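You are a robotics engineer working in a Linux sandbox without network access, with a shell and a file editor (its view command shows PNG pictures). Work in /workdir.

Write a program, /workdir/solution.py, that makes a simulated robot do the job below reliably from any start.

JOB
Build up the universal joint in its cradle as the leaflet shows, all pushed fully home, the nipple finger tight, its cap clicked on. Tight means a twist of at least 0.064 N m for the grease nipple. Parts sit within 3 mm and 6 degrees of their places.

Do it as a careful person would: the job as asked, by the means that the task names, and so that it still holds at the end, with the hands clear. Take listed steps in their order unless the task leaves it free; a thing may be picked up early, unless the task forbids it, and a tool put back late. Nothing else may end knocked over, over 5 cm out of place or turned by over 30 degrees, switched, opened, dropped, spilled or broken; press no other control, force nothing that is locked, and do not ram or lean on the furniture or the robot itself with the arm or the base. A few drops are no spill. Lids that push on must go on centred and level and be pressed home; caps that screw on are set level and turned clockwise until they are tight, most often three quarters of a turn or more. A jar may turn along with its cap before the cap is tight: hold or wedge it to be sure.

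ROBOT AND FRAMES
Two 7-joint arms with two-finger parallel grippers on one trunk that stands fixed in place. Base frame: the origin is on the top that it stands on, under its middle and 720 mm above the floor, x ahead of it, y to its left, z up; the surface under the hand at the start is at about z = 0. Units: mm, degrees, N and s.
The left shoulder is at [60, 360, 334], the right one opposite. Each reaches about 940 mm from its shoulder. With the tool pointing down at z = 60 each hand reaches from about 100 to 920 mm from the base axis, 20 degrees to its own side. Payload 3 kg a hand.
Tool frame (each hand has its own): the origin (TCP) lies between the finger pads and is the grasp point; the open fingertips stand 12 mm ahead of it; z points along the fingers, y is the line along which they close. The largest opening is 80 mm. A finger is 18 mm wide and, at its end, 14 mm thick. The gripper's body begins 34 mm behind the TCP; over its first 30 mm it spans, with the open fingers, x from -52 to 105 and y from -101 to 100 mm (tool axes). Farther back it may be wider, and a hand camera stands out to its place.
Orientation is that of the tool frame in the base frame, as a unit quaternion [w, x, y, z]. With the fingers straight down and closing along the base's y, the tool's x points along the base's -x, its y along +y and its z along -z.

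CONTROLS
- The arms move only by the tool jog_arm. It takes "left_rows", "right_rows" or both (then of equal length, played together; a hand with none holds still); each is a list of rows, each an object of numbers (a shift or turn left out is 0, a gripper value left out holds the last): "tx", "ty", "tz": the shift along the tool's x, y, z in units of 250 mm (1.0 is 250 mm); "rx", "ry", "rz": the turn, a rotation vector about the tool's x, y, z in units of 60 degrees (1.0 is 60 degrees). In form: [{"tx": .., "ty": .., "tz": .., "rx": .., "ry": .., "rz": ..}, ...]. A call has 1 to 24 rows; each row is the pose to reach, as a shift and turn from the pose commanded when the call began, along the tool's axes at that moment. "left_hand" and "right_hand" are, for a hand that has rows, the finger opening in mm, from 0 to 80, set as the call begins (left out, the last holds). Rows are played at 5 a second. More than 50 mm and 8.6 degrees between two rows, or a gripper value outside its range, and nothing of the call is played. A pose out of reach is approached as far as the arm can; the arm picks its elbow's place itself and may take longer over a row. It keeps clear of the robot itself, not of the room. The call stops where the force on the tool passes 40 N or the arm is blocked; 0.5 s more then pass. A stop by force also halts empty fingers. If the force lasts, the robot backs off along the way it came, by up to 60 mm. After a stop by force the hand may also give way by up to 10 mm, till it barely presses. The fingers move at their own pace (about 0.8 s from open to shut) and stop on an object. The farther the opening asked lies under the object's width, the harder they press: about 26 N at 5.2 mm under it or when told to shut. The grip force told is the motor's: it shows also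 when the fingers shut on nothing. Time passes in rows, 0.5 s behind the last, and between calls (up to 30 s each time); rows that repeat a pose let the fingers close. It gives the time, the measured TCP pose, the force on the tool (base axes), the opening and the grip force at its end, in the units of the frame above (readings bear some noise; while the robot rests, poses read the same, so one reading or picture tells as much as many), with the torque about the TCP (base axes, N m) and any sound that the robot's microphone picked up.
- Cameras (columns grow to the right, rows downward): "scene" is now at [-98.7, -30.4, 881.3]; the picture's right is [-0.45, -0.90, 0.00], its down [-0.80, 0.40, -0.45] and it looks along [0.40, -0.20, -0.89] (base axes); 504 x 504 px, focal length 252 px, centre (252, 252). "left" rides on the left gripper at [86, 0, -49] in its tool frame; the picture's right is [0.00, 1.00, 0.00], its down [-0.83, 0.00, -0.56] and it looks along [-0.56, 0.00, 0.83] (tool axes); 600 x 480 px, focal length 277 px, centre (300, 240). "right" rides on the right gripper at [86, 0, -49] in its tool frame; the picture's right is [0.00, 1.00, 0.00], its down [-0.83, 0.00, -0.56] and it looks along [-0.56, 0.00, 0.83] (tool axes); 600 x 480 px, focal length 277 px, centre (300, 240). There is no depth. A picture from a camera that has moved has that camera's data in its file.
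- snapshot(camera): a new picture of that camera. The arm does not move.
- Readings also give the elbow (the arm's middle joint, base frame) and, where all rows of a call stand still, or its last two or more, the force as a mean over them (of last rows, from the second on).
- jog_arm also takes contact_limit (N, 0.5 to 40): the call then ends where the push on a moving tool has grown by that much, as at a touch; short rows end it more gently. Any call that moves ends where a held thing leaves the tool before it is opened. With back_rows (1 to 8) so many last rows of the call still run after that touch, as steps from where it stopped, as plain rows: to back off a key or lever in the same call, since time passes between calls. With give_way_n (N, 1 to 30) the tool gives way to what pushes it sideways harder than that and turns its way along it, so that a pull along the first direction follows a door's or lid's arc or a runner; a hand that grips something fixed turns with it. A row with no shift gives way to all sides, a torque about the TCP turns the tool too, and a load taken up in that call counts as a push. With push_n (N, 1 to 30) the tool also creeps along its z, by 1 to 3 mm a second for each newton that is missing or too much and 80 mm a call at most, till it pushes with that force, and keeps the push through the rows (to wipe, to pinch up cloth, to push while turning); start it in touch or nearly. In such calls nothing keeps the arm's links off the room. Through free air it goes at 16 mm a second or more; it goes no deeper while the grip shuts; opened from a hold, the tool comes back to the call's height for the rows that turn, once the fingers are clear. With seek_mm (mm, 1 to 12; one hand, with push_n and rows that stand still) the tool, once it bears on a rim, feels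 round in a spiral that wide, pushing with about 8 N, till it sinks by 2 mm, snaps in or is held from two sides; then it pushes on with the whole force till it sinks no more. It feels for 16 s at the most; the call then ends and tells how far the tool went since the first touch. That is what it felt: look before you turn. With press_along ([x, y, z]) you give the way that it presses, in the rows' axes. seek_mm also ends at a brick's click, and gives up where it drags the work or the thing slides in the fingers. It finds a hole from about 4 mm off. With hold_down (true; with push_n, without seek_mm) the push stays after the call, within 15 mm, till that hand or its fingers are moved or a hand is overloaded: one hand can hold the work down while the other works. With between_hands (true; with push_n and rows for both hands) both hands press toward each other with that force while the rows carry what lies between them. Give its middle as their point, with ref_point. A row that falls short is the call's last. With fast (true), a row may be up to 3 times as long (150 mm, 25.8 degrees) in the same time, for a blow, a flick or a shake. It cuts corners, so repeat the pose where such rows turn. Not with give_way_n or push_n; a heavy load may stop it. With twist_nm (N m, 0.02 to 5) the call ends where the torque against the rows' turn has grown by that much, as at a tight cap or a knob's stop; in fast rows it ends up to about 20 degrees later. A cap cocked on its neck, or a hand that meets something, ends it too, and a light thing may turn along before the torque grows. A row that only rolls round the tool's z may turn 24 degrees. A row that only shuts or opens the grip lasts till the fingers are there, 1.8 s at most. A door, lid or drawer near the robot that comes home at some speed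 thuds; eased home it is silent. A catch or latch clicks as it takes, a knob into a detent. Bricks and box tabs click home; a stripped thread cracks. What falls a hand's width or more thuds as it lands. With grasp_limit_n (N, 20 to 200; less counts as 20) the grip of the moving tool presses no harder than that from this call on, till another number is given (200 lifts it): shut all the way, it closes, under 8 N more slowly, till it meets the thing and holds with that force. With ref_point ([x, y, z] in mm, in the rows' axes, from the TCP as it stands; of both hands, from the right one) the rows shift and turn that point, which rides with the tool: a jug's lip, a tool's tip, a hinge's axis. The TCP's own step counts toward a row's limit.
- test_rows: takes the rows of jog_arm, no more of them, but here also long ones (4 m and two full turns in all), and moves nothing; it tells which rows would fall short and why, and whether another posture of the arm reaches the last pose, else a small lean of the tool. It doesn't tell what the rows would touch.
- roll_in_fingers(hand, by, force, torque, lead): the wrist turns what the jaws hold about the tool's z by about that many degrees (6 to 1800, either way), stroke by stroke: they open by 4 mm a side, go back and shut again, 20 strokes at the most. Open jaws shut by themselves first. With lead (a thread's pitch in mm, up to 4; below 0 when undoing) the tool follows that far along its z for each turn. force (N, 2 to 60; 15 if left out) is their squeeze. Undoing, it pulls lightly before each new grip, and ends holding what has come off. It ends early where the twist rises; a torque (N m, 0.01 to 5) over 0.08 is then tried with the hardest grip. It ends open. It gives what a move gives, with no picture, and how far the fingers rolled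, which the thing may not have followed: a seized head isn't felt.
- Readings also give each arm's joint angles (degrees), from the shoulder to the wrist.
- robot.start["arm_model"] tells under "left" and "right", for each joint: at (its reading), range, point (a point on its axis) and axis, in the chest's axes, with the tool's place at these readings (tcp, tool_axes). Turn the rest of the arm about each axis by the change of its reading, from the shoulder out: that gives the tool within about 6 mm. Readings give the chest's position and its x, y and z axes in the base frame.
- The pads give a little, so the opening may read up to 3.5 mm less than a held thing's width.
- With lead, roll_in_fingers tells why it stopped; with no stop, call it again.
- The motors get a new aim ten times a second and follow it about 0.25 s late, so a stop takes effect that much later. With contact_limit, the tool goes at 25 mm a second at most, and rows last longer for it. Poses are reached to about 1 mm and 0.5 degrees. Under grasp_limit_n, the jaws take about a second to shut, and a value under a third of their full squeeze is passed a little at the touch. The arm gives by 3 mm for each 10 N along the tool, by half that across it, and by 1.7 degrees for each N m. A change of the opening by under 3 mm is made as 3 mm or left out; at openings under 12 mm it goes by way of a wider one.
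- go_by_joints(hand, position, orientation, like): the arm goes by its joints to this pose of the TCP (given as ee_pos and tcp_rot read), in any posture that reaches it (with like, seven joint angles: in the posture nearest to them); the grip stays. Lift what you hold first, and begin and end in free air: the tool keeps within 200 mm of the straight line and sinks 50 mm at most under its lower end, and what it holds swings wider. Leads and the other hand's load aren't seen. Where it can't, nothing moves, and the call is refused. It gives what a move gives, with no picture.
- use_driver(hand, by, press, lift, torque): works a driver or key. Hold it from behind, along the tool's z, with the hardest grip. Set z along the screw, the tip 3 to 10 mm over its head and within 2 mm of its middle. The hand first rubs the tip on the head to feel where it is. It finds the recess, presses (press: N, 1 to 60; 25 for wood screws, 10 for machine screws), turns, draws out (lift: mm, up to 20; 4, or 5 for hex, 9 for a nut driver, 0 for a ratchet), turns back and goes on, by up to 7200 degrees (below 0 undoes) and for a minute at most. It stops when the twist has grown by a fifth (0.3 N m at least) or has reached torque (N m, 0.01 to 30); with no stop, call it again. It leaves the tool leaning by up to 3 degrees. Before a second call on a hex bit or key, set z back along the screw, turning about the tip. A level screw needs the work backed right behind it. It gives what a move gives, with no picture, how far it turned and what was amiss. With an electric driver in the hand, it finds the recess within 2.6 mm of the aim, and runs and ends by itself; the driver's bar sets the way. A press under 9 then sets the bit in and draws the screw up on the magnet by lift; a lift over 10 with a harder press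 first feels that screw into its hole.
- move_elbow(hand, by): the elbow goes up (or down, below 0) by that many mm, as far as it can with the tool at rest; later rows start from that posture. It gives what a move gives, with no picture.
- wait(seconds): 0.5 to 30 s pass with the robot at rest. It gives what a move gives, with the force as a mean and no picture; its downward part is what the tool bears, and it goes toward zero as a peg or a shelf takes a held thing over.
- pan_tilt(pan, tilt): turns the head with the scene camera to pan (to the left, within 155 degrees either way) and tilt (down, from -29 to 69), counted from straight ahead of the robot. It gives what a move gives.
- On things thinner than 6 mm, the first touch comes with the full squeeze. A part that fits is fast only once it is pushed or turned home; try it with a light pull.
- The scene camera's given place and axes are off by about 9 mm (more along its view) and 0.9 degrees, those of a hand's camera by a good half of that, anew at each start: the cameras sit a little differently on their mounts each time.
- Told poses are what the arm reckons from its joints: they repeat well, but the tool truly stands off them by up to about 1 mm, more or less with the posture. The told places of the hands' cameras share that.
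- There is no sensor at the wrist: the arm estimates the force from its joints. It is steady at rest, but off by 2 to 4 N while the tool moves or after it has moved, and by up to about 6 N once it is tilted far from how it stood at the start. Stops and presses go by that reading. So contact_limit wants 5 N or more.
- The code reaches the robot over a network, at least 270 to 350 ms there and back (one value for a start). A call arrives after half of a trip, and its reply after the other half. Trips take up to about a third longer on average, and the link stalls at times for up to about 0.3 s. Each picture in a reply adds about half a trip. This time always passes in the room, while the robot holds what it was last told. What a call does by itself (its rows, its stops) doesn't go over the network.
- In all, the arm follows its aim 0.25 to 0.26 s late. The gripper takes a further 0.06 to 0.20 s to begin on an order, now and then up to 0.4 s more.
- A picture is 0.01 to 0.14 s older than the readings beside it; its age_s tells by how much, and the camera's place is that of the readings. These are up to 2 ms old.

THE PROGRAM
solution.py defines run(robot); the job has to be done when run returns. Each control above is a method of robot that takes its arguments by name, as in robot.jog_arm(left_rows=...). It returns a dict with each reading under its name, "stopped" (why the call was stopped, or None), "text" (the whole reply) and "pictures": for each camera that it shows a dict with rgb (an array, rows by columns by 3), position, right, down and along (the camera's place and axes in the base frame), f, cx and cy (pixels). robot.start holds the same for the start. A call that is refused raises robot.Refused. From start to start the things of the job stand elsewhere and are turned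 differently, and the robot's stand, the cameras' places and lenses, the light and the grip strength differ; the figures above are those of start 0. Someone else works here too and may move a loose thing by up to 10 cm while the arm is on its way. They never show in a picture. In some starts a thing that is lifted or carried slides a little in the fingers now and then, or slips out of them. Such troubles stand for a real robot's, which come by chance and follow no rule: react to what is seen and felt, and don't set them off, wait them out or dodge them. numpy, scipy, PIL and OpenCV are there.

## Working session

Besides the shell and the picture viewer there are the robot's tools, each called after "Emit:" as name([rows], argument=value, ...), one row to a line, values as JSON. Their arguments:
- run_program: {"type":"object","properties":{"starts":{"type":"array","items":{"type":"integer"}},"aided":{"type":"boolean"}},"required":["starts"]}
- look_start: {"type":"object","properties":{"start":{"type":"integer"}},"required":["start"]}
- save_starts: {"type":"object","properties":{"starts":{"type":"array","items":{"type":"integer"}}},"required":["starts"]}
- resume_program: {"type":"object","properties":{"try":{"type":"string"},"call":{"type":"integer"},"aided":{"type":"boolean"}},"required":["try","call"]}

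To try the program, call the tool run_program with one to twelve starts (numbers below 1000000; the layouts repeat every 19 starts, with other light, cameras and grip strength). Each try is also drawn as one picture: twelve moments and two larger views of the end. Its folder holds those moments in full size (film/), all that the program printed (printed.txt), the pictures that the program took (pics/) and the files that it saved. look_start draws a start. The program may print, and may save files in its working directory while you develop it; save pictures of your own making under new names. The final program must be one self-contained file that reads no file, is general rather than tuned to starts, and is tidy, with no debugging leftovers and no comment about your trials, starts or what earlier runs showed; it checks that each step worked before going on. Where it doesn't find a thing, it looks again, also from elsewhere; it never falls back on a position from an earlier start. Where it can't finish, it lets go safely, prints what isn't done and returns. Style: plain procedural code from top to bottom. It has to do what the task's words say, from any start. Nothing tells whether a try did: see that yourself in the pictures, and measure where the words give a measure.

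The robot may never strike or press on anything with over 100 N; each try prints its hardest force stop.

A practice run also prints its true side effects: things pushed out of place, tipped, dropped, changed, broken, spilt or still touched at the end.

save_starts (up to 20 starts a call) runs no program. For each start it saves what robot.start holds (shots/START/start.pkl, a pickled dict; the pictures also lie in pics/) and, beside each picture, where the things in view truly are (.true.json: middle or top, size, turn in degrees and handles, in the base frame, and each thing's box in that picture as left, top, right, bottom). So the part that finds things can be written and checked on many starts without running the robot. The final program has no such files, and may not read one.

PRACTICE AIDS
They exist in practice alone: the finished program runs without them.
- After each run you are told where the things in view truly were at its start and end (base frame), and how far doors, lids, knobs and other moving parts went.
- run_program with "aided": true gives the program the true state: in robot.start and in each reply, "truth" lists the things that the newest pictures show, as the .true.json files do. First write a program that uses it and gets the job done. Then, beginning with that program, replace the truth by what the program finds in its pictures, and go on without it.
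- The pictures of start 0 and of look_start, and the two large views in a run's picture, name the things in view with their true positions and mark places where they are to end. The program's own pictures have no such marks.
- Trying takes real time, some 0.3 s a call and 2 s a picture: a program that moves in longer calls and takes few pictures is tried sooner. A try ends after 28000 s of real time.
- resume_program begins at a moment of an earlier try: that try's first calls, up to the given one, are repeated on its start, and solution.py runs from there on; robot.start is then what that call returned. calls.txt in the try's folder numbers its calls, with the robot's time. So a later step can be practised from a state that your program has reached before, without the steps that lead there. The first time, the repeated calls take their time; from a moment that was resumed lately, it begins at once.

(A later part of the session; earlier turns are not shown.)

```bash
cd /workdir; cat src/10_geometry* src/20_arm* src/30_room*
```

```text
"""Builds up the universal joint: dust rings, seals, needle cups, grease nipple, dust cap.

Lengths are in mm and angles in degrees. A pose is a pair (position, rotation matrix) in the base frame.
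"""
import itertools

import cv2
import numpy as np
from scipy.optimize import least_squares
from scipy.spatial.transform import Rotation

X, Y, Z = np.eye(3)
HANDS = ("left", "right")
STATE = {}


# ---------------------------------------------------------------- geometry

def unit(v):
    v = np.asarray(v, float)
    return v / np.maximum(np.linalg.norm(v, axis=-1, keepdims=True), 1e-9)


def length(v):
    return np.linalg.norm(v, axis=-1)


def turn(vector):
    """Rotation matrices of rotation vectors."""
    return Rotation.from_rotvec(np.asarray(vector, float), degrees=True).as_matrix()


def turn_vector(matrix):
    return Rotation.from_matrix(matrix).as_rotvec(degrees=True)


def about(axis, angles):
    """Rotation matrices about one of the coordinate axes."""
    return turn(np.multiply.outer(angles, axis))


def swing(a, b):
    """The smallest rotation that takes direction a to direction b."""
    normal = np.cross(unit(a), unit(b))
    return turn(unit(normal) * np.degrees(np.arctan2(length(normal), unit(a) @ unit(b))))


def angle_between(a, b):
    return np.degrees(np.arccos(np.clip(unit(a) @ unit(b), -1, 1)))


def compose(a, b):
    return a[0] + a[1] @ b[0], a[1] @ b[1]


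def inverse(a):
    return -a[1].T @ a[0], a[1].T


def shifted(pose, by):
    return pose[0] + by, pose[1]


def place(pose, points):
    return pose[0] + np.asarray(points, float) @ pose[1].T


def moved(cylinders, pose):
    return [(place(pose, centre), pose[1] @ axis, *sizes) for centre, axis, *sizes in cylinders]


def spun(pose, angle):
    """A pose turned about its own z."""
    return pose[0], pose[1] @ about(Z, angle)


# ---------------------------------------------------------------- the arms

# The left arm is reckoned as the mirror image of the right one.
MIRROR = {"left": np.diag([1.0, -1.0, 1.0]), "right": np.eye(3)}
DOWN = np.diag([-1.0, 1.0, -1.0])
UPPER_ARM = np.array([82.5, 0.0, 316.0])
FOREARM = np.array([-82.5, 0.0, 384.0])
WRIST_TO_TCP = np.array([88.0, 0.0, -207.0])
LIMITS = np.array([[-164, 164], [-99, 99], [-164, 164], [6, 174], [-164, 164], [-33, 179], [-209, 119]], float)
PARKED = {"left": np.array([-10, -20, 0, 125, 0, 75, -10.0]), "right": np.array([15, -45, 0, 110, 0, 115, 0.0])}
FINGERTIP = 12.0
PAD_HALF_WIDTH = 8.6

# Balls (x, y, z, radius) that fill the links, each in its own frame.
SHOULDER_BALLS = [(0, -65, 0, 60), (0, 0, 0, 60), (0, 65, 0, 60)]
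UPPER_BALLS = [(0, 0, 70, 58), (0, 0, 140, 58), (0, 0, 210, 58), (82, -55, 316, 58), (82, 55, 316, 58)]
FOREARM_BALLS = [(-82, 0, 100, 58), (-82, 0, 170, 56), (-82, 0, 240, 50)]
WRIST_BALLS = [(0, y, z, 48) for y in (-60, 60) for z in (-80, 0)]
FLANGE_BALLS = [(88, 0, z, 45) for z in (40, 0, -40, -80)]
HAND_BALLS = ([(x, y, -46, 12) for x in (-12, 12) for y in np.linspace(-90, 90, 19)]
              + [(0, y, -74, 29) for y in np.linspace(-75, 75, 7)]
              + [(92, 0, -72, 22), (55, 0, -80, 20), (-38, 0, -66, 20), (0, -62, -122, 26), (0, 62, -122, 26)])


def finger_balls(opening):
    pads = [(x, y, z, 3) for x in (-6, 0, 6) for y in (3, 11.4) for z in (9, 3, -3)]
    shanks = [(0, 13, -14, 10), (0, 17, -26, 11)]
    return np.array([(x, side * (y + opening / 2), z, r) for side in (-1, 1) for x, y, z, r in pads + shanks])


def link_frames(hand, joints):
    """Origins and axes of shoulder, upper arm, forearm, wrist, flange and tool for many postures."""
    q = np.atleast_2d(joints)
    shoulder = np.tile(STATE["shoulder"][hand] @ MIRROR[hand], (len(q), 1))
    r1 = about(Z, q[:, 0])
    r3 = r1 @ about(Y, q[:, 1]) @ about(Z, q[:, 2])
    r4 = r3 @ about(Y, q[:, 3])
    r5 = r4 @ about(Z, q[:, 4])
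    r6 = r5 @ about(Y, q[:, 5] - 180)
    elbow = shoulder + r3 @ UPPER_ARM
    wrist = elbow + r4 @ FOREARM
    frames = [(shoulder, r1), (shoulder, r3), (elbow, r4), (wrist, r5), (wrist, r6),
              (wrist + r6 @ WRIST_TO_TCP, r6 @ about(Z, -q[:, 6]) @ DOWN)]
    return [(p @ MIRROR[hand], MIRROR[hand] @ r @ MIRROR[hand]) for p, r in frames]


def tool_at(hand, joints):
    position, axes = link_frames(hand, joints)[-1]
    return position[0], axes[0]


def postures(hand, pose):
    """The joint angles that reach a tool pose, sampled along the last joint."""
    mirror = MIRROR[hand]
    q7 = np.arange(LIMITS[6, 0], LIMITS[6, 1], 2.5)
    r6 = mirror @ pose[1] @ mirror @ DOWN @ about(Z, q7)
    wrist = mirror @ (pose[0] - STATE["shoulder"][hand]) - r6 @ WRIST_TO_TCP
    upper, fore = length(UPPER_ARM), length(FOREARM)
    cosine = (upper ** 2 + fore ** 2 - length(wrist) ** 2) / (2 * upper * fore)
    q4 = 180 - np.degrees(np.arccos(np.clip(cosine, -1, 1))) + angle_between(UPPER_ARM, FOREARM)
    from_forearm = about(Y, -q4) @ UPPER_ARM + FOREARM
    from_flange = np.einsum("nji,nj->ni", r6, wrist)
    sine = from_flange[:, 1] / from_forearm[:, 0]
    possible = (abs(cosine) < 1) & (abs(sine) < 1)
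    roll = np.degrees(np.arcsin(np.clip(sine, -1, 1)))
    found = []
    for q5 in (-roll, roll % 360 - 180):
        from_wrist = np.einsum("nji,nj->ni", about(Z, q5), from_forearm)
        bend = np.degrees(np.arctan2(from_wrist[:, 0], from_wrist[:, 2])
                          - np.arctan2(from_flange[:, 0], from_flange[:, 2]))
        r3 = r6 @ about(Y, -bend) @ about(Z, -q5) @ about(Y, -q4)
        for sign in (1, -1):
            shoulder = np.degrees([np.arctan2(sign * r3[:, 1, 2], sign * r3[:, 0, 2]),
                                   sign * np.arccos(np.clip(r3[:, 2, 2], -1, 1)),
                                   np.arctan2(sign * r3[:, 2, 1], -sign * r3[:, 2, 0])])
            found.append(np.c_[shoulder.T, q4, q5, bend % 360 - 180, q7][possible])
    found = np.vstack(found)
    return found[joint_room(found) > 2]


def joint_room(joints):
    """Degrees left to the nearest joint limit or to the stretched elbow."""
    room = np.minimum(joints - LIMITS[:, 0], LIMITS[:, 1] - joints).min(axis=-1)
    return np.minimum(room, joints[..., 3] - 38)


def balls_of(frames, groups):
    """Centres (postures, balls, 3) and radii of groups of balls that ride on these frames."""
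    groups = [np.array(group, float) for group in groups]
    centres = [p[:, None] + group[:, :3] @ r.transpose(0, 2, 1) for (p, r), group in zip(frames, groups)]
    return np.concatenate(centres, axis=1), np.concatenate([group[:, 3] for group in groups])


def ball_gap(a, b):
    """The smallest gap between two sets of balls, for each posture."""
    p, q = a[0].astype(np.float32), b[0].astype(np.float32)
    square = (p * p).sum(-1)[:, :, None] + (q * q).sum(-1)[:, None] - 2 * p @ q.transpose(0, 2, 1)
    return (np.sqrt(abs(square)) - np.add.outer(a[1], b[1], dtype=np.float32)).min(axis=(1, 2))


def cylinder_gap(balls, cylinders):
    """The smallest gap between balls and cylinders (centre, axis, half length, radius), for each posture."""
    centre, axis, half, radius = (np.array(column, float) for column in zip(*cylinders))
    along = balls[0] @ axis.T - (centre * axis).sum(1)
    square = (balls[0] ** 2).sum(-1)[..., None] - 2 * balls[0] @ centre.T + (centre ** 2).sum(1)
    axial, radial = abs(along) - half, np.sqrt(np.maximum(square - along ** 2, 0)) - radius
    gap = np.hypot(np.maximum(axial, 0), np.maximum(radial, 0)) + np.minimum(np.maximum(axial, radial), 0)
    return (gap - balls[1][:, None]).min(axis=(1, 2))


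def robot_gap(hand, frames, other_joints):
    """How clear an arm is of itself, the bases, the mast and the other arm."""
    links = [SHOULDER_BALLS, UPPER_BALLS, FOREARM_BALLS, WRIST_BALLS, FLANGE_BALLS, HAND_BALLS[::3] + HAND_BALLS[-5:]]
    fixed = [((-60, 0, 450), Z, 450, 60)]
    for x, y, z in STATE["shoulder"].values():
        fixed += [((x, y, z - 100), Z, 100, 55), ((x, y, z - 260), Z, 74, 78)]
    outer = balls_of(frames[2:], links[2:])
    other = balls_of(link_frames(other_hand(hand), other_joints), links)
    return np.min([cylinder_gap(outer, fixed),
                   ball_gap(balls_of(frames[3:], links[3:]), balls_of(frames[:2], links[:2])),
                   ball_gap(balls_of(frames[1:], links[1:]), other)], axis=0)


def other_hand(hand):
    return HANDS[hand == "left"]


# ---------------------------------------------------------------- the kit

# The kit's frame lies in the middle of the cross: z up, x the way that the closed ends of the cups face.
BOARD_TOP = -79.0
BOARD_THICKNESS = 15.0
BOARD_CORNERS = np.array([[-120.0, -264.0], [160.0, 256.0]])
JOURNALS = np.array([-X, Y, X, -Y])
JOURNAL_END = 64.0
JOURNAL_RADIUS = 11.0
CROSS_TOP = 17.0
TALLEST = 265.0
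PINS = [((x, y, -5), Z, 13, 3) for x in (-19.5, 19.5) for y in (-19.5, 19.5)]
CROSS_CYLINDERS = ([((0, 0, -76), Z, 3, 42), ((0, 0, -45), Z, 28, 28), ((0, 0, 0), Z, CROSS_TOP, 22)] + PINS
                   + [((0, 0, 0), axis, half, radius) for axis in (X, Y) for half, radius in ((64, 11), (31, 15))])
NIPPLE_CYLINDERS = [((0, 0, -5.25), Z, 7.75, 8.5), ((0, 0, 0), Z, 13, 4)]

# For each kind of part: its radius, half its length, its width across, and how far from the middle of the cross
# it sits when home.
RADIUS = {"dust ring": 18.0, "seal": 17.5, "cup": 19.0, "nipple": 8.5, "cap": 7.0}
HALF = {"dust ring": 2.5, "seal": 3.0, "cup": 13.5, "nipple": 13.0, "cap": 7.0}
WIDTH = {"dust ring": 36.0, "seal": 35.0, "cup": 38.0, "nipple": 15.0, "cap": 14.0}
HOME = {"dust ring": 33.5, "seal": 39.0, "cup": 55.5, "nipple": 23.0, "cap": 33.0}
RINGS = ("dust ring", "seal")
HOLDERS = {"dust ring": [(x, 149.0, -61.0) for x in (99.0, 41.0, -17.0, -75.0)],
           "seal": [(x, 229.0, -61.5) for x in (99.0, 41.0, -17.0, -75.0)],
           "cup": [(x, y, -60.0) for x in (20.0, -65.0) for y in (-229.0, -149.0)],
           "nipple": [(105.0, -150.0, -61.0)],
           "cap": []}
FREE_SPOTS = [(110.0, 60.0, BOARD_TOP), (110.0, -70.0, BOARD_TOP), (-70.0, 85.0, BOARD_TOP)]

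# A part is a dict: its kind, what it is "on" (the kit, the cross, a hand, or None if it is lost), its pose there,
# the axes of the cross that are its goal and its seat for now, how often it would not go on, whether it is fast
# (tight or clicked on), and whether it is home. A part's z is its own axis, which points away from the cross.


def upright(axis):
    """Axes with z along a direction and x as far up as can be."""
    side = unit(np.cross(axis, Z)) if abs(axis[2]) < 0.99 else unit(np.cross(axis, X))
    return np.column_stack([np.cross(side, axis), side, axis])


def holder_poses(kind):
    return [(np.array(centre), about(Z, 30) if kind == "nipple" else upright(X)) for centre in HOLDERS[kind]]


def list_parts():
    """All parts in the order of the leaflet. The cap has no holder, so it has yet to be found."""
    return [{"kind": kind, "on": "kit" if HOLDERS[kind] else None, "pose": pose, "goal": None, "seat": None,
             "misses": 0, "fast": False, "home": False}
            for kind in HOLDERS for pose in holder_poses(kind) or [(X * 20, np.eye(3))]]


def frame_of(name):
    return tool_pose(name) if name in HANDS else STATE[name or "kit"]


def pose_of(part):
    return compose(frame_of(part["on"]), part["pose"])


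def note_pose(part, on, pose):
    part.update(on=on, pose=compose(inverse(frame_of(on)), pose))


def note_lost(part):
    """A lost part keeps the pose in which it was last known."""
    note_pose(part, None, pose_of(part))
    part.update(home=False, fast=False)


def is_pinch(grip):
    """Whether the fingers close along the axis of the part."""
    return abs(grip[1][2, 1]) > 0.7


def width_in(kind, grip):
    return 2 * HALF[kind] if is_pinch(grip) else WIDTH[kind]


def parts_on(*names):
    return [part for part in STATE["parts"] if part["on"] in names]


def others(parts, without):
    return [part for part in parts if not any(part is gone for gone in without)]


def holder_cylinders():
    slots = [((x + side * 5, y, BOARD_TOP + 5.5), Y, 20, 4.5)
             for x, y, _ in HOLDERS["dust ring"] + HOLDERS["seal"] for side in (-1, 1)]
    frames = [wall for x, y, _ in HOLDERS["cup"] for side in (-1, 1)
              for wall in (((x, y + side * 18.5, BOARD_TOP + 5), X, 19.5, 2.5),
                           ((x + side * 17, y, BOARD_TOP + 6), Y, 20.5, 3))]
    stands = [((x, y, BOARD_TOP), Z, 13, 14) for x, y, _ in HOLDERS["nipple"]]
    return moved(slots + frames + stands, STATE["kit"])


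def obstacles(without=()):
    """The cross, the holders and the parts, as cylinders."""
    things = moved(CROSS_CYLINDERS, STATE["cross"]) + holder_cylinders()
    for part in others(parts_on("kit", "cross"), without):
        shape = [((0, 0, 0), Z, HALF[part["kind"]], RADIUS[part["kind"]])]
        things += moved(NIPPLE_CYLINDERS if part["kind"] == "nipple" else shape, pose_of(part))
    return things


def off_board(points):
    """How far points lie beside the board."""
    flat = place(inverse(STATE["kit"]), points)[..., :2]
    return length(flat - np.clip(flat, *BOARD_CORNERS))


def over_cross(points):
    return length((points - STATE["cross"][0])[..., :2]) < 35


def on_ground(points):
    """The points under these on the board, on the table or on top of the cross."""
    level = np.where(over_cross(points), CROSS_TOP, BOARD_TOP - BOARD_THICKNESS * (off_board(points) > 0))
    return points + np.multiply.outer(STATE["kit"][0][2] + level - points[..., 2], Z)


def resting_poses(kind, spot, pitches, step):
    """Poses in which a part touches the ground at a spot, with its axis pitched from the upright by these angles."""
    return [(spot + Z * (HALF[kind] * abs(axis[2]) + WIDTH[kind] / 2 * length(axis[:2])), upright(axis))
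            for pitch in pitches
            for axis in about(Z, np.arange(0, 360, step if pitch % 180 else 360)) @ about(Y, pitch) @ Z]


def board_gap(balls):
    """The gap to the board and the table."""
    above = balls[0][..., 2] - STATE["kit"][0][2] - BOARD_TOP
    gaps = np.minimum(np.hypot(off_board(balls[0]), np.maximum(above, 0)), above + BOARD_THICKNESS)
    return (gaps - balls[1]).min(axis=1)


def clutter_height(points, radii, near):
    """How tall the things may be that stand round the board: the farther off, the taller.

    Near the board they are taken to be this tall at most, but beyond the row of seals the bench goes on.
    """
    x, y = np.moveaxis(place(inverse(STATE["kit"]), points)[..., :2], -1, 0)
    beyond, off = y > BOARD_CORNERS[1, 1], off_board(points)
    height = np.clip(1.3 * (off + beyond * radii / 2 - 25), 0, np.maximum(near, beyond * 85))
    return np.maximum(height, np.minimum(2 * (off - 130), TALLEST) * (beyond | (x > 0)))


def ground_gap(balls, near=TALLEST):
    """The gap to the board and to whatever may stand round it."""
    above = balls[0][..., 2] - STATE["kit"][0][2] - BOARD_TOP
    return (above - balls[1] - clutter_height(*balls, near)).min(axis=1)


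def tool_frames(poses):
    return [tuple(np.array(column) for column in zip(*poses))]


def grasp_gaps(poses, openings, things):
    """How clear of these things the hand is in each of these poses, and how clear its fingers are.

    The first figure is below zero if anything would touch, the ground included.
    """
    frame = tool_frames(poses)
    body = balls_of(frame, [HAND_BALLS])
    fingers = balls_of(frame, [np.vstack([finger_balls(opening) for opening in openings])])
    body_gap, finger_gap = np.minimum(cylinder_gap(body, things), ground_gap(body, 15)), cylinder_gap(fingers, things)
    return np.where(np.minimum(finger_gap, board_gap(fingers)) < 0, -1, body_gap - 3), finger_gap


def stroke_gaps(stroke, openings, things):
    """How clear the hand and its fingers stay on their way through these poses."""
    if grasp_gaps(stroke[:2], openings, things)[0].min() < 0:
        return -1, -1
    poses = [pose for a, b in zip(stroke, stroke[1:]) for pose in line(a, b, 12)]
    return np.min(grasp_gaps(poses, openings, things), axis=1)


def travel_slack(hand, joints, things):
    """For many postures, how much more room there is than travelling needs: to the kit, and to the robot."""
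    frames = link_frames(hand, joints)
    load = [(*part["pose"][0], 22) for part in parts_on(hand)]
    tool = np.vstack([HAND_BALLS, finger_balls(reading(hand, "opening"))[::2]] + load)
    balls = balls_of(frames[3:], [WRIST_BALLS, FLANGE_BALLS, tool])
    reach = 800 - length(frames[-1][0][:, :2] - STATE["kit"][0][:2] * 0.5)
    room = np.min([cylinder_gap(balls, things), ground_gap(balls), reach], axis=0)
    return np.c_[room - 30, robot_gap(hand, frames, reading(other_hand(hand), "joint angles")) - 40]
```

```bash
cd /workdir; cat src/40_motion* src/50_vision*
```

```text
# ---------------------------------------------------------------- moving

def reading(hand, name):
    return np.array(STATE["readings"][f"{hand}_{name}"], float)


def tool_pose(hand):
    w, x, y, z = reading(hand, "tcp_rot")
    return reading(hand, "ee_pos"), Rotation.from_quat([x, y, z, w]).as_matrix()


def aimed_pose(hand):
    """The pose that the arm was last told to hold; rows count from there."""
    return STATE["aim"].get(hand) or tool_pose(hand)


def note_reply(hand, reply, aim=None):
    """Keeps the readings after a move, and tells whether it was played in full. Notices a part that has slipped out."""
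    STATE["readings"] = reply
    STATE["heard"] += str(reply.get("heard", ""))
    played = aim is not None and not reply["stopped"] and not any("out of reach" in key for key in reply)
    STATE["aim"][hand] = aim if played else None
    for part in parts_on(hand):
        shut = reading(hand, "opening") < 0.4 * width_in(part["kind"], inverse(part["pose"]))
        if shut or reading(hand, "grip_force") < 1 or "left the tool" in str(reply["stopped"]):
            print(f"The {part['kind']} has slipped out of the fingers.")
            note_lost(part)
    return played


def rows_to(hand, poses):
    rows = []
    for pose in poses:
        shift, axes = compose(inverse(aimed_pose(hand)), pose)
        values = np.r_[shift / 250, turn_vector(axes) / 60]
        rows.append(dict(zip(("tx", "ty", "tz", "rx", "ry", "rz"), values.tolist())))
    return rows


def line(start, end, step):
    spin = turn_vector(end[1] @ start[1].T)
    count = int(max(length(end[0] - start[0]) / step, length(spin) / 8)) + 1
    return [(start[0] + (end[0] - start[0]) * k, turn(spin * k) @ start[1]) for k in np.arange(1, count + 1) / count]


def jog(robot, hand, poses, opening=None, **options):
    """Plays poses as rows. Tells whether the last one was reached."""
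    if opening is not None:
        options[f"{hand}_hand"] = float(opening)
    reply = robot.jog_arm(**{f"{hand}_rows": rows_to(hand, poses)}, **options)
    reached = note_reply(hand, reply, poses[-1])
    debug('jog', hand, reply, poses[-1])  # DEV
    return reached


def move(robot, hand, *legs, opening=None, **options):
    """Moves the tool along straight legs (pose, mm per row). Tells whether it got to the end."""
    poses = [aimed_pose(hand)]
    for pose, step in legs:
        poses += line(poses[-1], pose, step)
    return all(jog(robot, hand, poses[k:k + 24], opening, **options) for k in range(1, len(poses), 24))


def settle(robot, hand, tolerance):
    """Makes up for what the tool stands off its aim. Tells whether it is near enough."""
    aim = aimed_pose(hand)
    for _ in range(2):
        if tolerance < length(tool_pose(hand)[0] - aim[0]) < 5:
            STATE["aim"][hand] = None
            move(robot, hand, (aim, 5))
    return length(tool_pose(hand)[0] - aim[0]) < tolerance + 1


def set_fingers(robot, hand, opening):
    jog(robot, hand, [aimed_pose(hand)] * 3, opening)
    return float(reading(hand, "opening"))


def go_by_joints(robot, hand, joints):
    position, axes = tool_at(hand, joints)
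    x, y, z, w = Rotation.from_matrix(axes).as_quat().tolist()
    try:
        reply = robot.go_by_joints(hand=hand, position=position.tolist(), orientation=[w, x, y, z],
                                   like=joints.tolist())
    except robot.Refused as e:  # DEV
        print('   refused', joints.round(), e)  # DEV
        return False  # DEV
    except robot.Refused:
        return False
    reached = note_reply(hand, reply, (position, axes))
    debug('goq', hand, reply, (position, axes), joints)  # DEV
    return reached and abs(reading(hand, "joint angles") - joints).max() < 25


def hops(hand, start, goal):
    """Splits a move of the joints into hops in which the tool keeps near a straight line."""
    path = link_frames(hand, np.linspace(start, goal, 9))[-1][0]
    if abs(goal - start).max() < 100 and length(path - np.linspace(path[0], path[-1], 9)).max() < 35:
        return [goal]
    return hops(hand, start, (start + goal) / 2) + hops(hand, (start + goal) / 2, goal)


def arches(hand, start, goal):
    """Simple paths between two postures, the lowest first."""
    yield [start, goal]
    for height, shares in itertools.product((20, 40, 70, 110), ([0.5], [0.2, 0.8])):
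        path = []
        for joints in start + np.outer(shares, goal - start):
            found = postures(hand, shifted(tool_at(hand, joints), Z * height))
            path.append(found[length(found - joints).argmin()] if len(found) else joints)
        yield [start] + path + [goal]


def find_route(hand, start, goal, seed):
    """Postures that lead from start to goal with room to spare, or None."""
    ends, things = np.array([start, goal]), obstacles()
    at_ends = travel_slack(hand, ends, things) - 2

    def free(a, b):
        joints = np.linspace(a, b, int(abs(b - a).max() / 2.5) + 2)
        needed = (at_ends + 0.3 * length(joints[:, None] - ends)[..., None]).min(axis=1)
        return (travel_slack(hand, joints, things) >= np.minimum(needed, 0)).all()

    def walk_back(node):
        return [node[0]] + (walk_back(node[1]) if node[1] else [])

    random = np.random.default_rng(seed)
    trees = [[(start, None)], [(goal, None)]]
    path = next((arch for arch in arches(hand, start, goal) if seed == 0 and all(map(free, arch, arch[1:]))), None)
    for count in range(1500):
        if path:
            break
        side = count % 2
        aim = start + (goal - start) * random.random() + random.normal(0, min(5 + count / 6, 60), 7)
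        aim = np.clip(aim, LIMITS[:, 0] + 4, LIMITS[:, 1] - 4)
        near = min(trees[side], key=lambda node: length(node[0] - aim))
        new = near[0] + (aim - near[0]) * min(1, 60 / length(aim - near[0]))
        if free(near[0], new):
            trees[side].append((new, near))
            across = min(trees[1 - side], key=lambda node: length(node[0] - new))
            if free(new, across[0]):
                path = (walk_back(trees[side][-1])[::-1] + walk_back(across))[::1 - 2 * side]
    if path is None:
        return None
    route, at = [], 0
    while at < len(path) - 1:
        ahead = next(k for k in range(len(path) - 1, at, -1) if k == at + 1 or free(path[at], path[k]))
        route += hops(hand, path[at], path[ahead])
        at = ahead
    return route


def travel(robot, hand, joints):
    """Takes an arm to a posture through free air. Tells whether it got there with what it held."""
    load = len(parts_on(hand))
    for seed in range(3):
        route = find_route(hand, reading(hand, "joint angles"), joints, seed)
        if route is None:
            return False
        if all(go_by_joints(robot, hand, waypoint) and len(parts_on(hand)) == load for waypoint in route):
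            return True
        if len(parts_on(hand)) < load:
            return False
    return False


def park(robot, hand):
    return abs(reading(hand, "joint angles") - PARKED[hand]).max() < 10 or travel(robot, hand, PARKED[hand])


def backed(pose, by):
    return shifted(pose, -by * pose[1][:, 2])


# ---------------------------------------------------------------- choosing how to reach
# A stroke is a list of tool poses: the arm travels to the first by its joints and goes on by rows.
# An option is (merit, hand, stroke, posture to begin in); a merit is about 1 at best.

def ease(hand, joints, margin):
    """1 where a posture leaves plenty of room, 0 or less where it comes within a margin of the robot."""
    gap = robot_gap(hand, link_frames(hand, joints), PARKED[other_hand(hand)])
    return np.minimum(np.minimum((gap - margin) / 30, (joint_room(joints) - 3) / 15), 1)


def effort(a, b):
    """The merit that a move between two postures costs."""
    return abs(a - b).max() / 900


def ways_to_play(hand, stroke, margin):
    """Clearly different postures in which to begin a stroke, as (merit, posture), the best first."""
    chain = [postures(hand, stroke[0])[::2]]
    for pose in stroke[1:]:
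        ahead = postures(hand, pose) if len(chain[0]) else []
        if not len(ahead):
            return []
        steps = length(chain[-1][:, None] - ahead)
        chain = [joints[steps.min(axis=1) < 70] for joints in chain + [ahead[steps.argmin(axis=1)]]]
    if not len(chain[0]):
        return []
    first, least = chain[0], ease(hand, np.vstack(chain), margin).reshape(len(chain), -1).min(axis=0)
    merit = least - abs(first[:, [1, 2, 4]]).sum(axis=1) / 1000
    ways = []
    for k in np.argsort(-merit):
        if least[k] > 0 and len(ways) < 3 and all(length(first[k] - way[1]) > 60 for way in ways):
            ways.append((merit[k], first[k]))
    return ways


def repeats(stroke):
    """How often a stroke much like this one has been begun for the part in hand."""
    return sum(length(stroke[1][0] - tried[0]) < 15 and length(turn_vector(stroke[1][1] @ tried[1].T)) < 12
               for tried in STATE["tried"])


def ranked(hand, strokes, openings, without=(), margin=20):
    """The options that a hand has to play one of these strokes, the best first."""
    options, things = [], obstacles(without)
    gaps = [stroke_gaps(stroke, openings, things) for stroke in strokes]
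    plenty = min(max([finger_gap for gap, finger_gap in gaps if gap > 0], default=0), 4)
    for stroke, (gap, finger_gap) in zip(strokes, gaps):
        if gap > 0:
            cost = (max(0, 8 - gap) / 16 + max(0, plenty - finger_gap) / 10 + 0.3 * repeats(stroke)
                    + angle_between(stroke[0][1][:, 2], -Z) / 150)
            options += [(merit - cost, hand, stroke, posture) for merit, posture in ways_to_play(hand, stroke, margin)]
    return sorted(options, key=lambda option: -option[0])


def begin_best(robot, options):
    """Takes a hand to the start of the best stroke that the robot can play. Gives hand and stroke, or None twice."""
    def worth(option):
        merit, hand, stroke, posture = option
        aims = {**PARKED, hand: posture}
        return merit - sum(effort(reading(arm, "joint angles"), aims[arm]) for arm in HANDS)

    load = len(parts_on(*HANDS))
    for _ in range(5):
        if not options or len(parts_on(*HANDS)) < load:
            break
        merit, hand, stroke, posture = max(options, key=worth)
        print(f'   begin {hand} merit {merit:.2f} at', stroke[1][0].round(1), 'z', stroke[1][1][:, 2].round(2), 'x', stroke[1][1][:, 0].round(2))  # DEV
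        STATE["tried"].append(stroke[1])
        if park(robot, other_hand(hand)) and travel(robot, hand, posture):
            text = robot.test_rows(**{f"{hand}_rows": rows_to(hand, stroke)})["text"]
            if "short" not in text:
                return hand, stroke
            print('   stroke refused', posture.round(), text)  # DEV
        options = [option for option in options if option[1] != hand or length(option[3] - posture) > 25]
    return None, None

# ---------------------------------------------------------------- seeing
# Things are modelled as tubes (centre, axis, half length, outer radius, inner radius), a tube of no length
# being a rim. They are found by laying the rims and the sides of the tubes on the edges in a picture.

NOMINAL_MOUNT = (np.array([86.0, 0.0, -49.3]), about(Y, -34.2) @ about(Z, 90))

# Edges of a finger in the tool frame, y counted from the face of its pad.
FINGER_EDGES = np.array([[(8.6, 9.5, -4), (8.6, 9.5, 9)], [(8.6, 2, 10), (8.6, 12, 10)],
                         [(8.6, 1.5, -5), (8.6, 8, -5)], [(-8.6, 1.5, -5), (-8.6, 7, -5)]])
FINGER_HULLS = ([(x, y, z) for x in (-9, 9) for y in (0, 14.5) for z in (-5, 10.5)],
                [(x, y, z) for x in (-10.5, 10.5) for y, z in ((9, -5), (15, -5), (28, -20), (8, -34), (28, -34))])


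def told_camera(picture):
    axes = np.array([picture["right"], picture["down"], picture["along"]], float).T
    return np.array(picture["position"], float), Rotation.from_matrix(axes).as_matrix()


def view_of(camera, picture):
    view = {"camera": camera, "tool": told_camera(picture), "focal": picture["f"],
            "middle": np.array([picture["cx"], picture["cy"]]) - 0.5,
            "image": cv2.GaussianBlur(np.asarray(picture["rgb"], np.float32), (0, 0), 0.6)}
    if camera in HANDS:
        view["tool"] = shifted(compose(view["tool"], inverse(NOMINAL_MOUNT)), -STATE["told offset"][camera])
        view["opening"] = float(reading(camera, "opening"))
    return view


def take_view(robot, camera):
    view = view_of(camera, robot.snapshot(camera=camera)["pictures"][camera])
    keep(view)  # DEV
    return view


def camera_of(view):
    return compose(view["tool"], STATE["mount"][view["camera"]])


def project(view, points):
    local = place(inverse(camera_of(view)), points)
    return local[..., :2] / np.maximum(local[..., 2:], 1.0) * view["focal"] + view["middle"]


def sample(image, pixels):
    """Values of an image at an array of pixels; black outside it."""
    flat = np.clip(pixels.reshape(-1, 2), -9, 9999).astype(np.float32)
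    grid = np.resize(flat, (len(flat) // 1000 + 1, 1000, 2))
    values = cv2.remap(image, grid, None, cv2.INTER_LINEAR).reshape(-1, image.shape[2])
    return values[:len(flat)].reshape(pixels.shape[:-1] + image.shape[2:])


def fill_hull(mask, view, corners, value):
    if place(inverse(camera_of(view)), corners)[:, 2].min() > 15:
        cv2.fillConvexPoly(mask, cv2.convexHull(project(view, corners).round().astype(np.int32)), value)


def in_sight(view, pixels):
    """Which pixels lie in the picture and clear of the fingers."""
    if "clear" not in view:
        clear = np.zeros(view["image"].shape[:2], np.uint8)
        clear[3:-3, 3:-3] = 1
        for side, hull in itertools.product((-1, 1), FINGER_HULLS):
            fill_hull(clear, view, place(view["tool"], (np.array(hull) + Y * view["opening"] / 2) * [1, side, 1]), 0)
        view["clear"] = cv2.erode(clear, np.ones((3, 3), np.uint8)).astype(np.float32)[..., None]
    return sample(view["clear"], pixels)[..., 0] > 0.9


def hidden(points, eye, tubes):
    """Which points cannot be seen from the eye for these tubes."""
    centre, axis, half, outer, inner = (np.array(column, float) for column in zip(*tubes))
    start, ray = points[:, None] - centre, (eye - points)[:, None]
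    along, rate = (start * axis).sum(-1), (ray * axis).sum(-1) + 1e-9
    ends = (np.multiply.outer([-1, 1], np.maximum(half - 0.1, 0))[:, None] - along) / rate
    first, last = np.maximum(ends.min(axis=0), 0), np.minimum(ends.max(axis=0), 1)
    start, ray = start - along[..., None] * axis, ray - rate[..., None] * axis
    nearest = np.clip(-(start * ray).sum(-1) / ((ray * ray).sum(-1) + 1e-9), first, last)
    radii = [length(start + ray * t[..., None]) for t in (nearest, first, last)]
    return ((first < last) & (radii[0] < outer - 0.1) & (np.maximum(radii[1], radii[2]) > inner + 0.1)).any(axis=1)


def outline(view, tubes, cover=()):
    """Points and directions of what can be seen of the rims and of the sides of the tubes."""
    eye = camera_of(view)[0]
    points, tangents = [np.zeros((0, 3))], [np.zeros((0, 3))]
    for centre, axis, half, radius, _ in tubes:
        sideways = eye - centre - axis * ((eye - centre) @ axis) + 1e-6
        near, side = unit(sideways), unit(np.cross(axis, sideways))
        spacing = max(length(eye - centre) / 90, 0.8)
        if half == 0:
            angles = np.linspace(0, 2 * np.pi, 2 * int(np.pi * radius / spacing) + 8, endpoint=False)
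            radial = np.outer(np.cos(angles), near) + np.outer(np.sin(angles), side)
            points.append(centre + radius * radial)
            tangents.append(np.cross(axis, radial))
        elif length(sideways) > radius:
            cosine = radius / length(sideways)
            run = np.outer(np.linspace(0.8 - half, half - 0.8, int(2 * half / spacing) + 2), axis)
            for sine in (-np.sqrt(1 - cosine ** 2), np.sqrt(1 - cosine ** 2)):
                points.append(centre + run + radius * (cosine * near + sine * side))
                tangents.append(np.tile(axis, (len(run), 1)))
    points, tangents = np.vstack(points), np.vstack(tangents)
    seen = in_sight(view, project(view, points)) & ~hidden(points, eye, list(tubes) + list(cover))
    return points[seen], tangents[seen]


def silhouette(view, tubes, cover=()):
    """Points that show inside the shape of a part, and points that show just round it."""
    eye, centre = camera_of(view)[0], np.mean([piece[0] for piece in tubes], axis=0)
    size = max(length(middle - centre) + np.hypot(half, outer) for middle, _, half, outer, _ in tubes) + 5
    points = place((centre, upright(unit(centre - eye))), grid((size, size, 0), size / 14))
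    points = points[in_sight(view, project(view, points))]
    inside, near, around = (hidden(2 * points - eye, eye, [(middle, axis, half + by, outer + by, inner and inner - by)
                                                           for middle, axis, half, outer, inner in tubes if half])
                            for by in (-0.3, 1.5, 5))
    if cover:
        inside &= ~hidden(points + unit(eye - centre) * (size - 5) * 0.8, eye, cover)
    return points[inside], points[around & ~near]


def normals_of(view, points, tangents):
    return unit(project(view, points + 0.1 * tangents) - project(view, points))[..., ::-1] * [1, -1]


def find_edges(view, points, tangents, reach):
    """For each point, the best edge across its line within reach: its pixel, its normal and a weight."""
    pixels, normals = project(view, points), normals_of(view, points, tangents)
    across = np.arange(-reach - 1, reach + 1.01, 0.5)
    comb = pixels[:, None] + across[:, None] * normals[:, None]
    profile = sum(sample(view["image"], comb + k * normals[:, None, ::-1] * [1, -1]) for k in (-1.5, 0, 1.5)) / 3
    slope = length(profile[:, 2:] - profile[:, :-2])
    before, at, after = slope[:, :-2], slope[:, 1:-1], slope[:, 2:]
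    score = np.where((at > before) & (at >= after), np.sqrt(at) * np.exp(-(across[2:-2] / reach) ** 2), 0)
    best = np.arange(len(points)), score.argmax(axis=1)
    offset = across[2:-2][best[1]] + 0.25 * (before - after)[best] / np.minimum((before - 2 * at + after)[best], -1e-6)
    weight = np.where(score[best] > 0, np.clip(at[best] / 15, 0, 1), 0)
    return pixels + np.clip(offset, -reach, reach)[:, None] * normals, normals, weight


def misfit(view, points, edges):
    return ((project(view, points) - edges[0]) * edges[1]).sum(axis=1) * edges[2]


def support(view, tubes, cover=()):
    """The share of the visible outline that lies on edges; 0 if hardly any of it is visible."""
    points, tangents = outline(view, tubes, cover)
    if len(points) < 5:
        return 0.0
    pixels, _, weight = find_edges(view, points, tangents, 2.5)
    return float(np.mean((length(pixels - project(view, points)) < 1.2) * np.clip(weight * 2.5 - 0.5, 0, 1)))


def edge_scores(view, points, tangents, blur):
    """For many sets of points, how strongly edges run through them in the directions of the tangents."""
    if blur not in view:
        gx, gy = (cv2.Sobel(view["image"], cv2.CV_32F, *order) / 8 for order in ((1, 0), (0, 1)))
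        xx, yy, xy = (gx * gx).sum(-1), (gy * gy).sum(-1), (gx * gy).sum(-1)
        field = np.dstack([xx - yy, 2 * xy]) / (xx + yy + view.get("grain", 30))[..., None]
        view[blur] = cv2.GaussianBlur(field, (0, 0), blur)
    normals = normals_of(view, points, tangents)
    doubled = np.stack([normals[..., 0] ** 2 - normals[..., 1] ** 2, 2 * normals[..., 0] * normals[..., 1]], axis=-1)
    return (sample(view[blur], project(view, points)) * doubled).sum(axis=-1).mean(axis=-1)


def grid(spans, steps):
    """All offsets within these spans."""
    counts = np.floor_divide(spans, steps)
    return np.array(list(itertools.product(*(np.arange(-count, count + 1) for count in counts)))) * steps


def search_pose(views, tubes, poses, shifts, cover=(), blur=1.0, reluctance=0.0, kind=None):
    """Tries each pose of a model at all shifts. Gives the one that matches the pictures best, and its score.

    With the kind of a part, its colour counts as well as its outline.
    """
    best, best_score = poses[0], -1.0
    for pose in poses:
        scores = -reluctance * (length(shifts) + length(turn_vector(pose[1] @ poses[0][1].T)) / 4)
        for view in views:
            points, tangents = outline(view, moved(tubes, pose), cover)
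            if len(points) < 8:
                scores -= 1
                continue
            thin = len(points) // 200 + 1
            scores += edge_scores(view, points[::thin] + shifts[:, None], tangents[::thin], blur)
            if kind in COLOURFUL:
                scores += 0.5 * colour_contrast(view, kind, pose, cover, shifts)
        if scores.max() > best_score:
            best, best_score = shifted(pose, shifts[scores.argmax()]), scores.max()
    return best, best_score


def nudged(pose, change):
    return compose(pose, (change[:3], turn(change[3:])))


def fit_pose(views, tubes, pose, spread, cover=(), reaches=(4, 2.5, 1.5), prior=None):
    """Refines the pose of a model. Spread tells how far it may shift and turn from the prior, in its own axes."""
    prior = prior or pose
    shift, axes = compose(inverse(prior), pose)
    change = np.r_[shift, turn_vector(axes)]
    for reach in reaches:
        pose = nudged(prior, change)
        found = []
        for view in views:
            points, tangents = outline(view, moved(tubes, pose), cover)
            if len(points):
                found.append((view, place(inverse(pose), points), find_edges(view, points, tangents, reach)))

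        def residuals(trial):
            errors = np.concatenate([[0]] + [misfit(view, place(nudged(prior, trial), local), edges)
                                             for view, local, edges in found])
            return np.r_[softened(errors, reach / 4), trial / spread]

        change = least_squares(residuals, change, max_nfev=6).x
    return nudged(prior, change)


def softened(errors, scale):
    """Residuals in which far edges count for little."""
    return np.sign(errors) * scale * np.sqrt(np.log1p((errors / scale) ** 2))


def finger_outline(view):
    ends = FINGER_EDGES + Y * view["opening"] / 2
    points = np.vstack([np.linspace(a, b, 10) * [1, side, 1] for side in (-1, 1) for a, b in ends])
    tangents = np.vstack([np.tile(unit(b - a), (10, 1)) for side in (-1, 1) for a, b in ends])
    return place(view["tool"], points), tangents @ view["tool"][1].T
```

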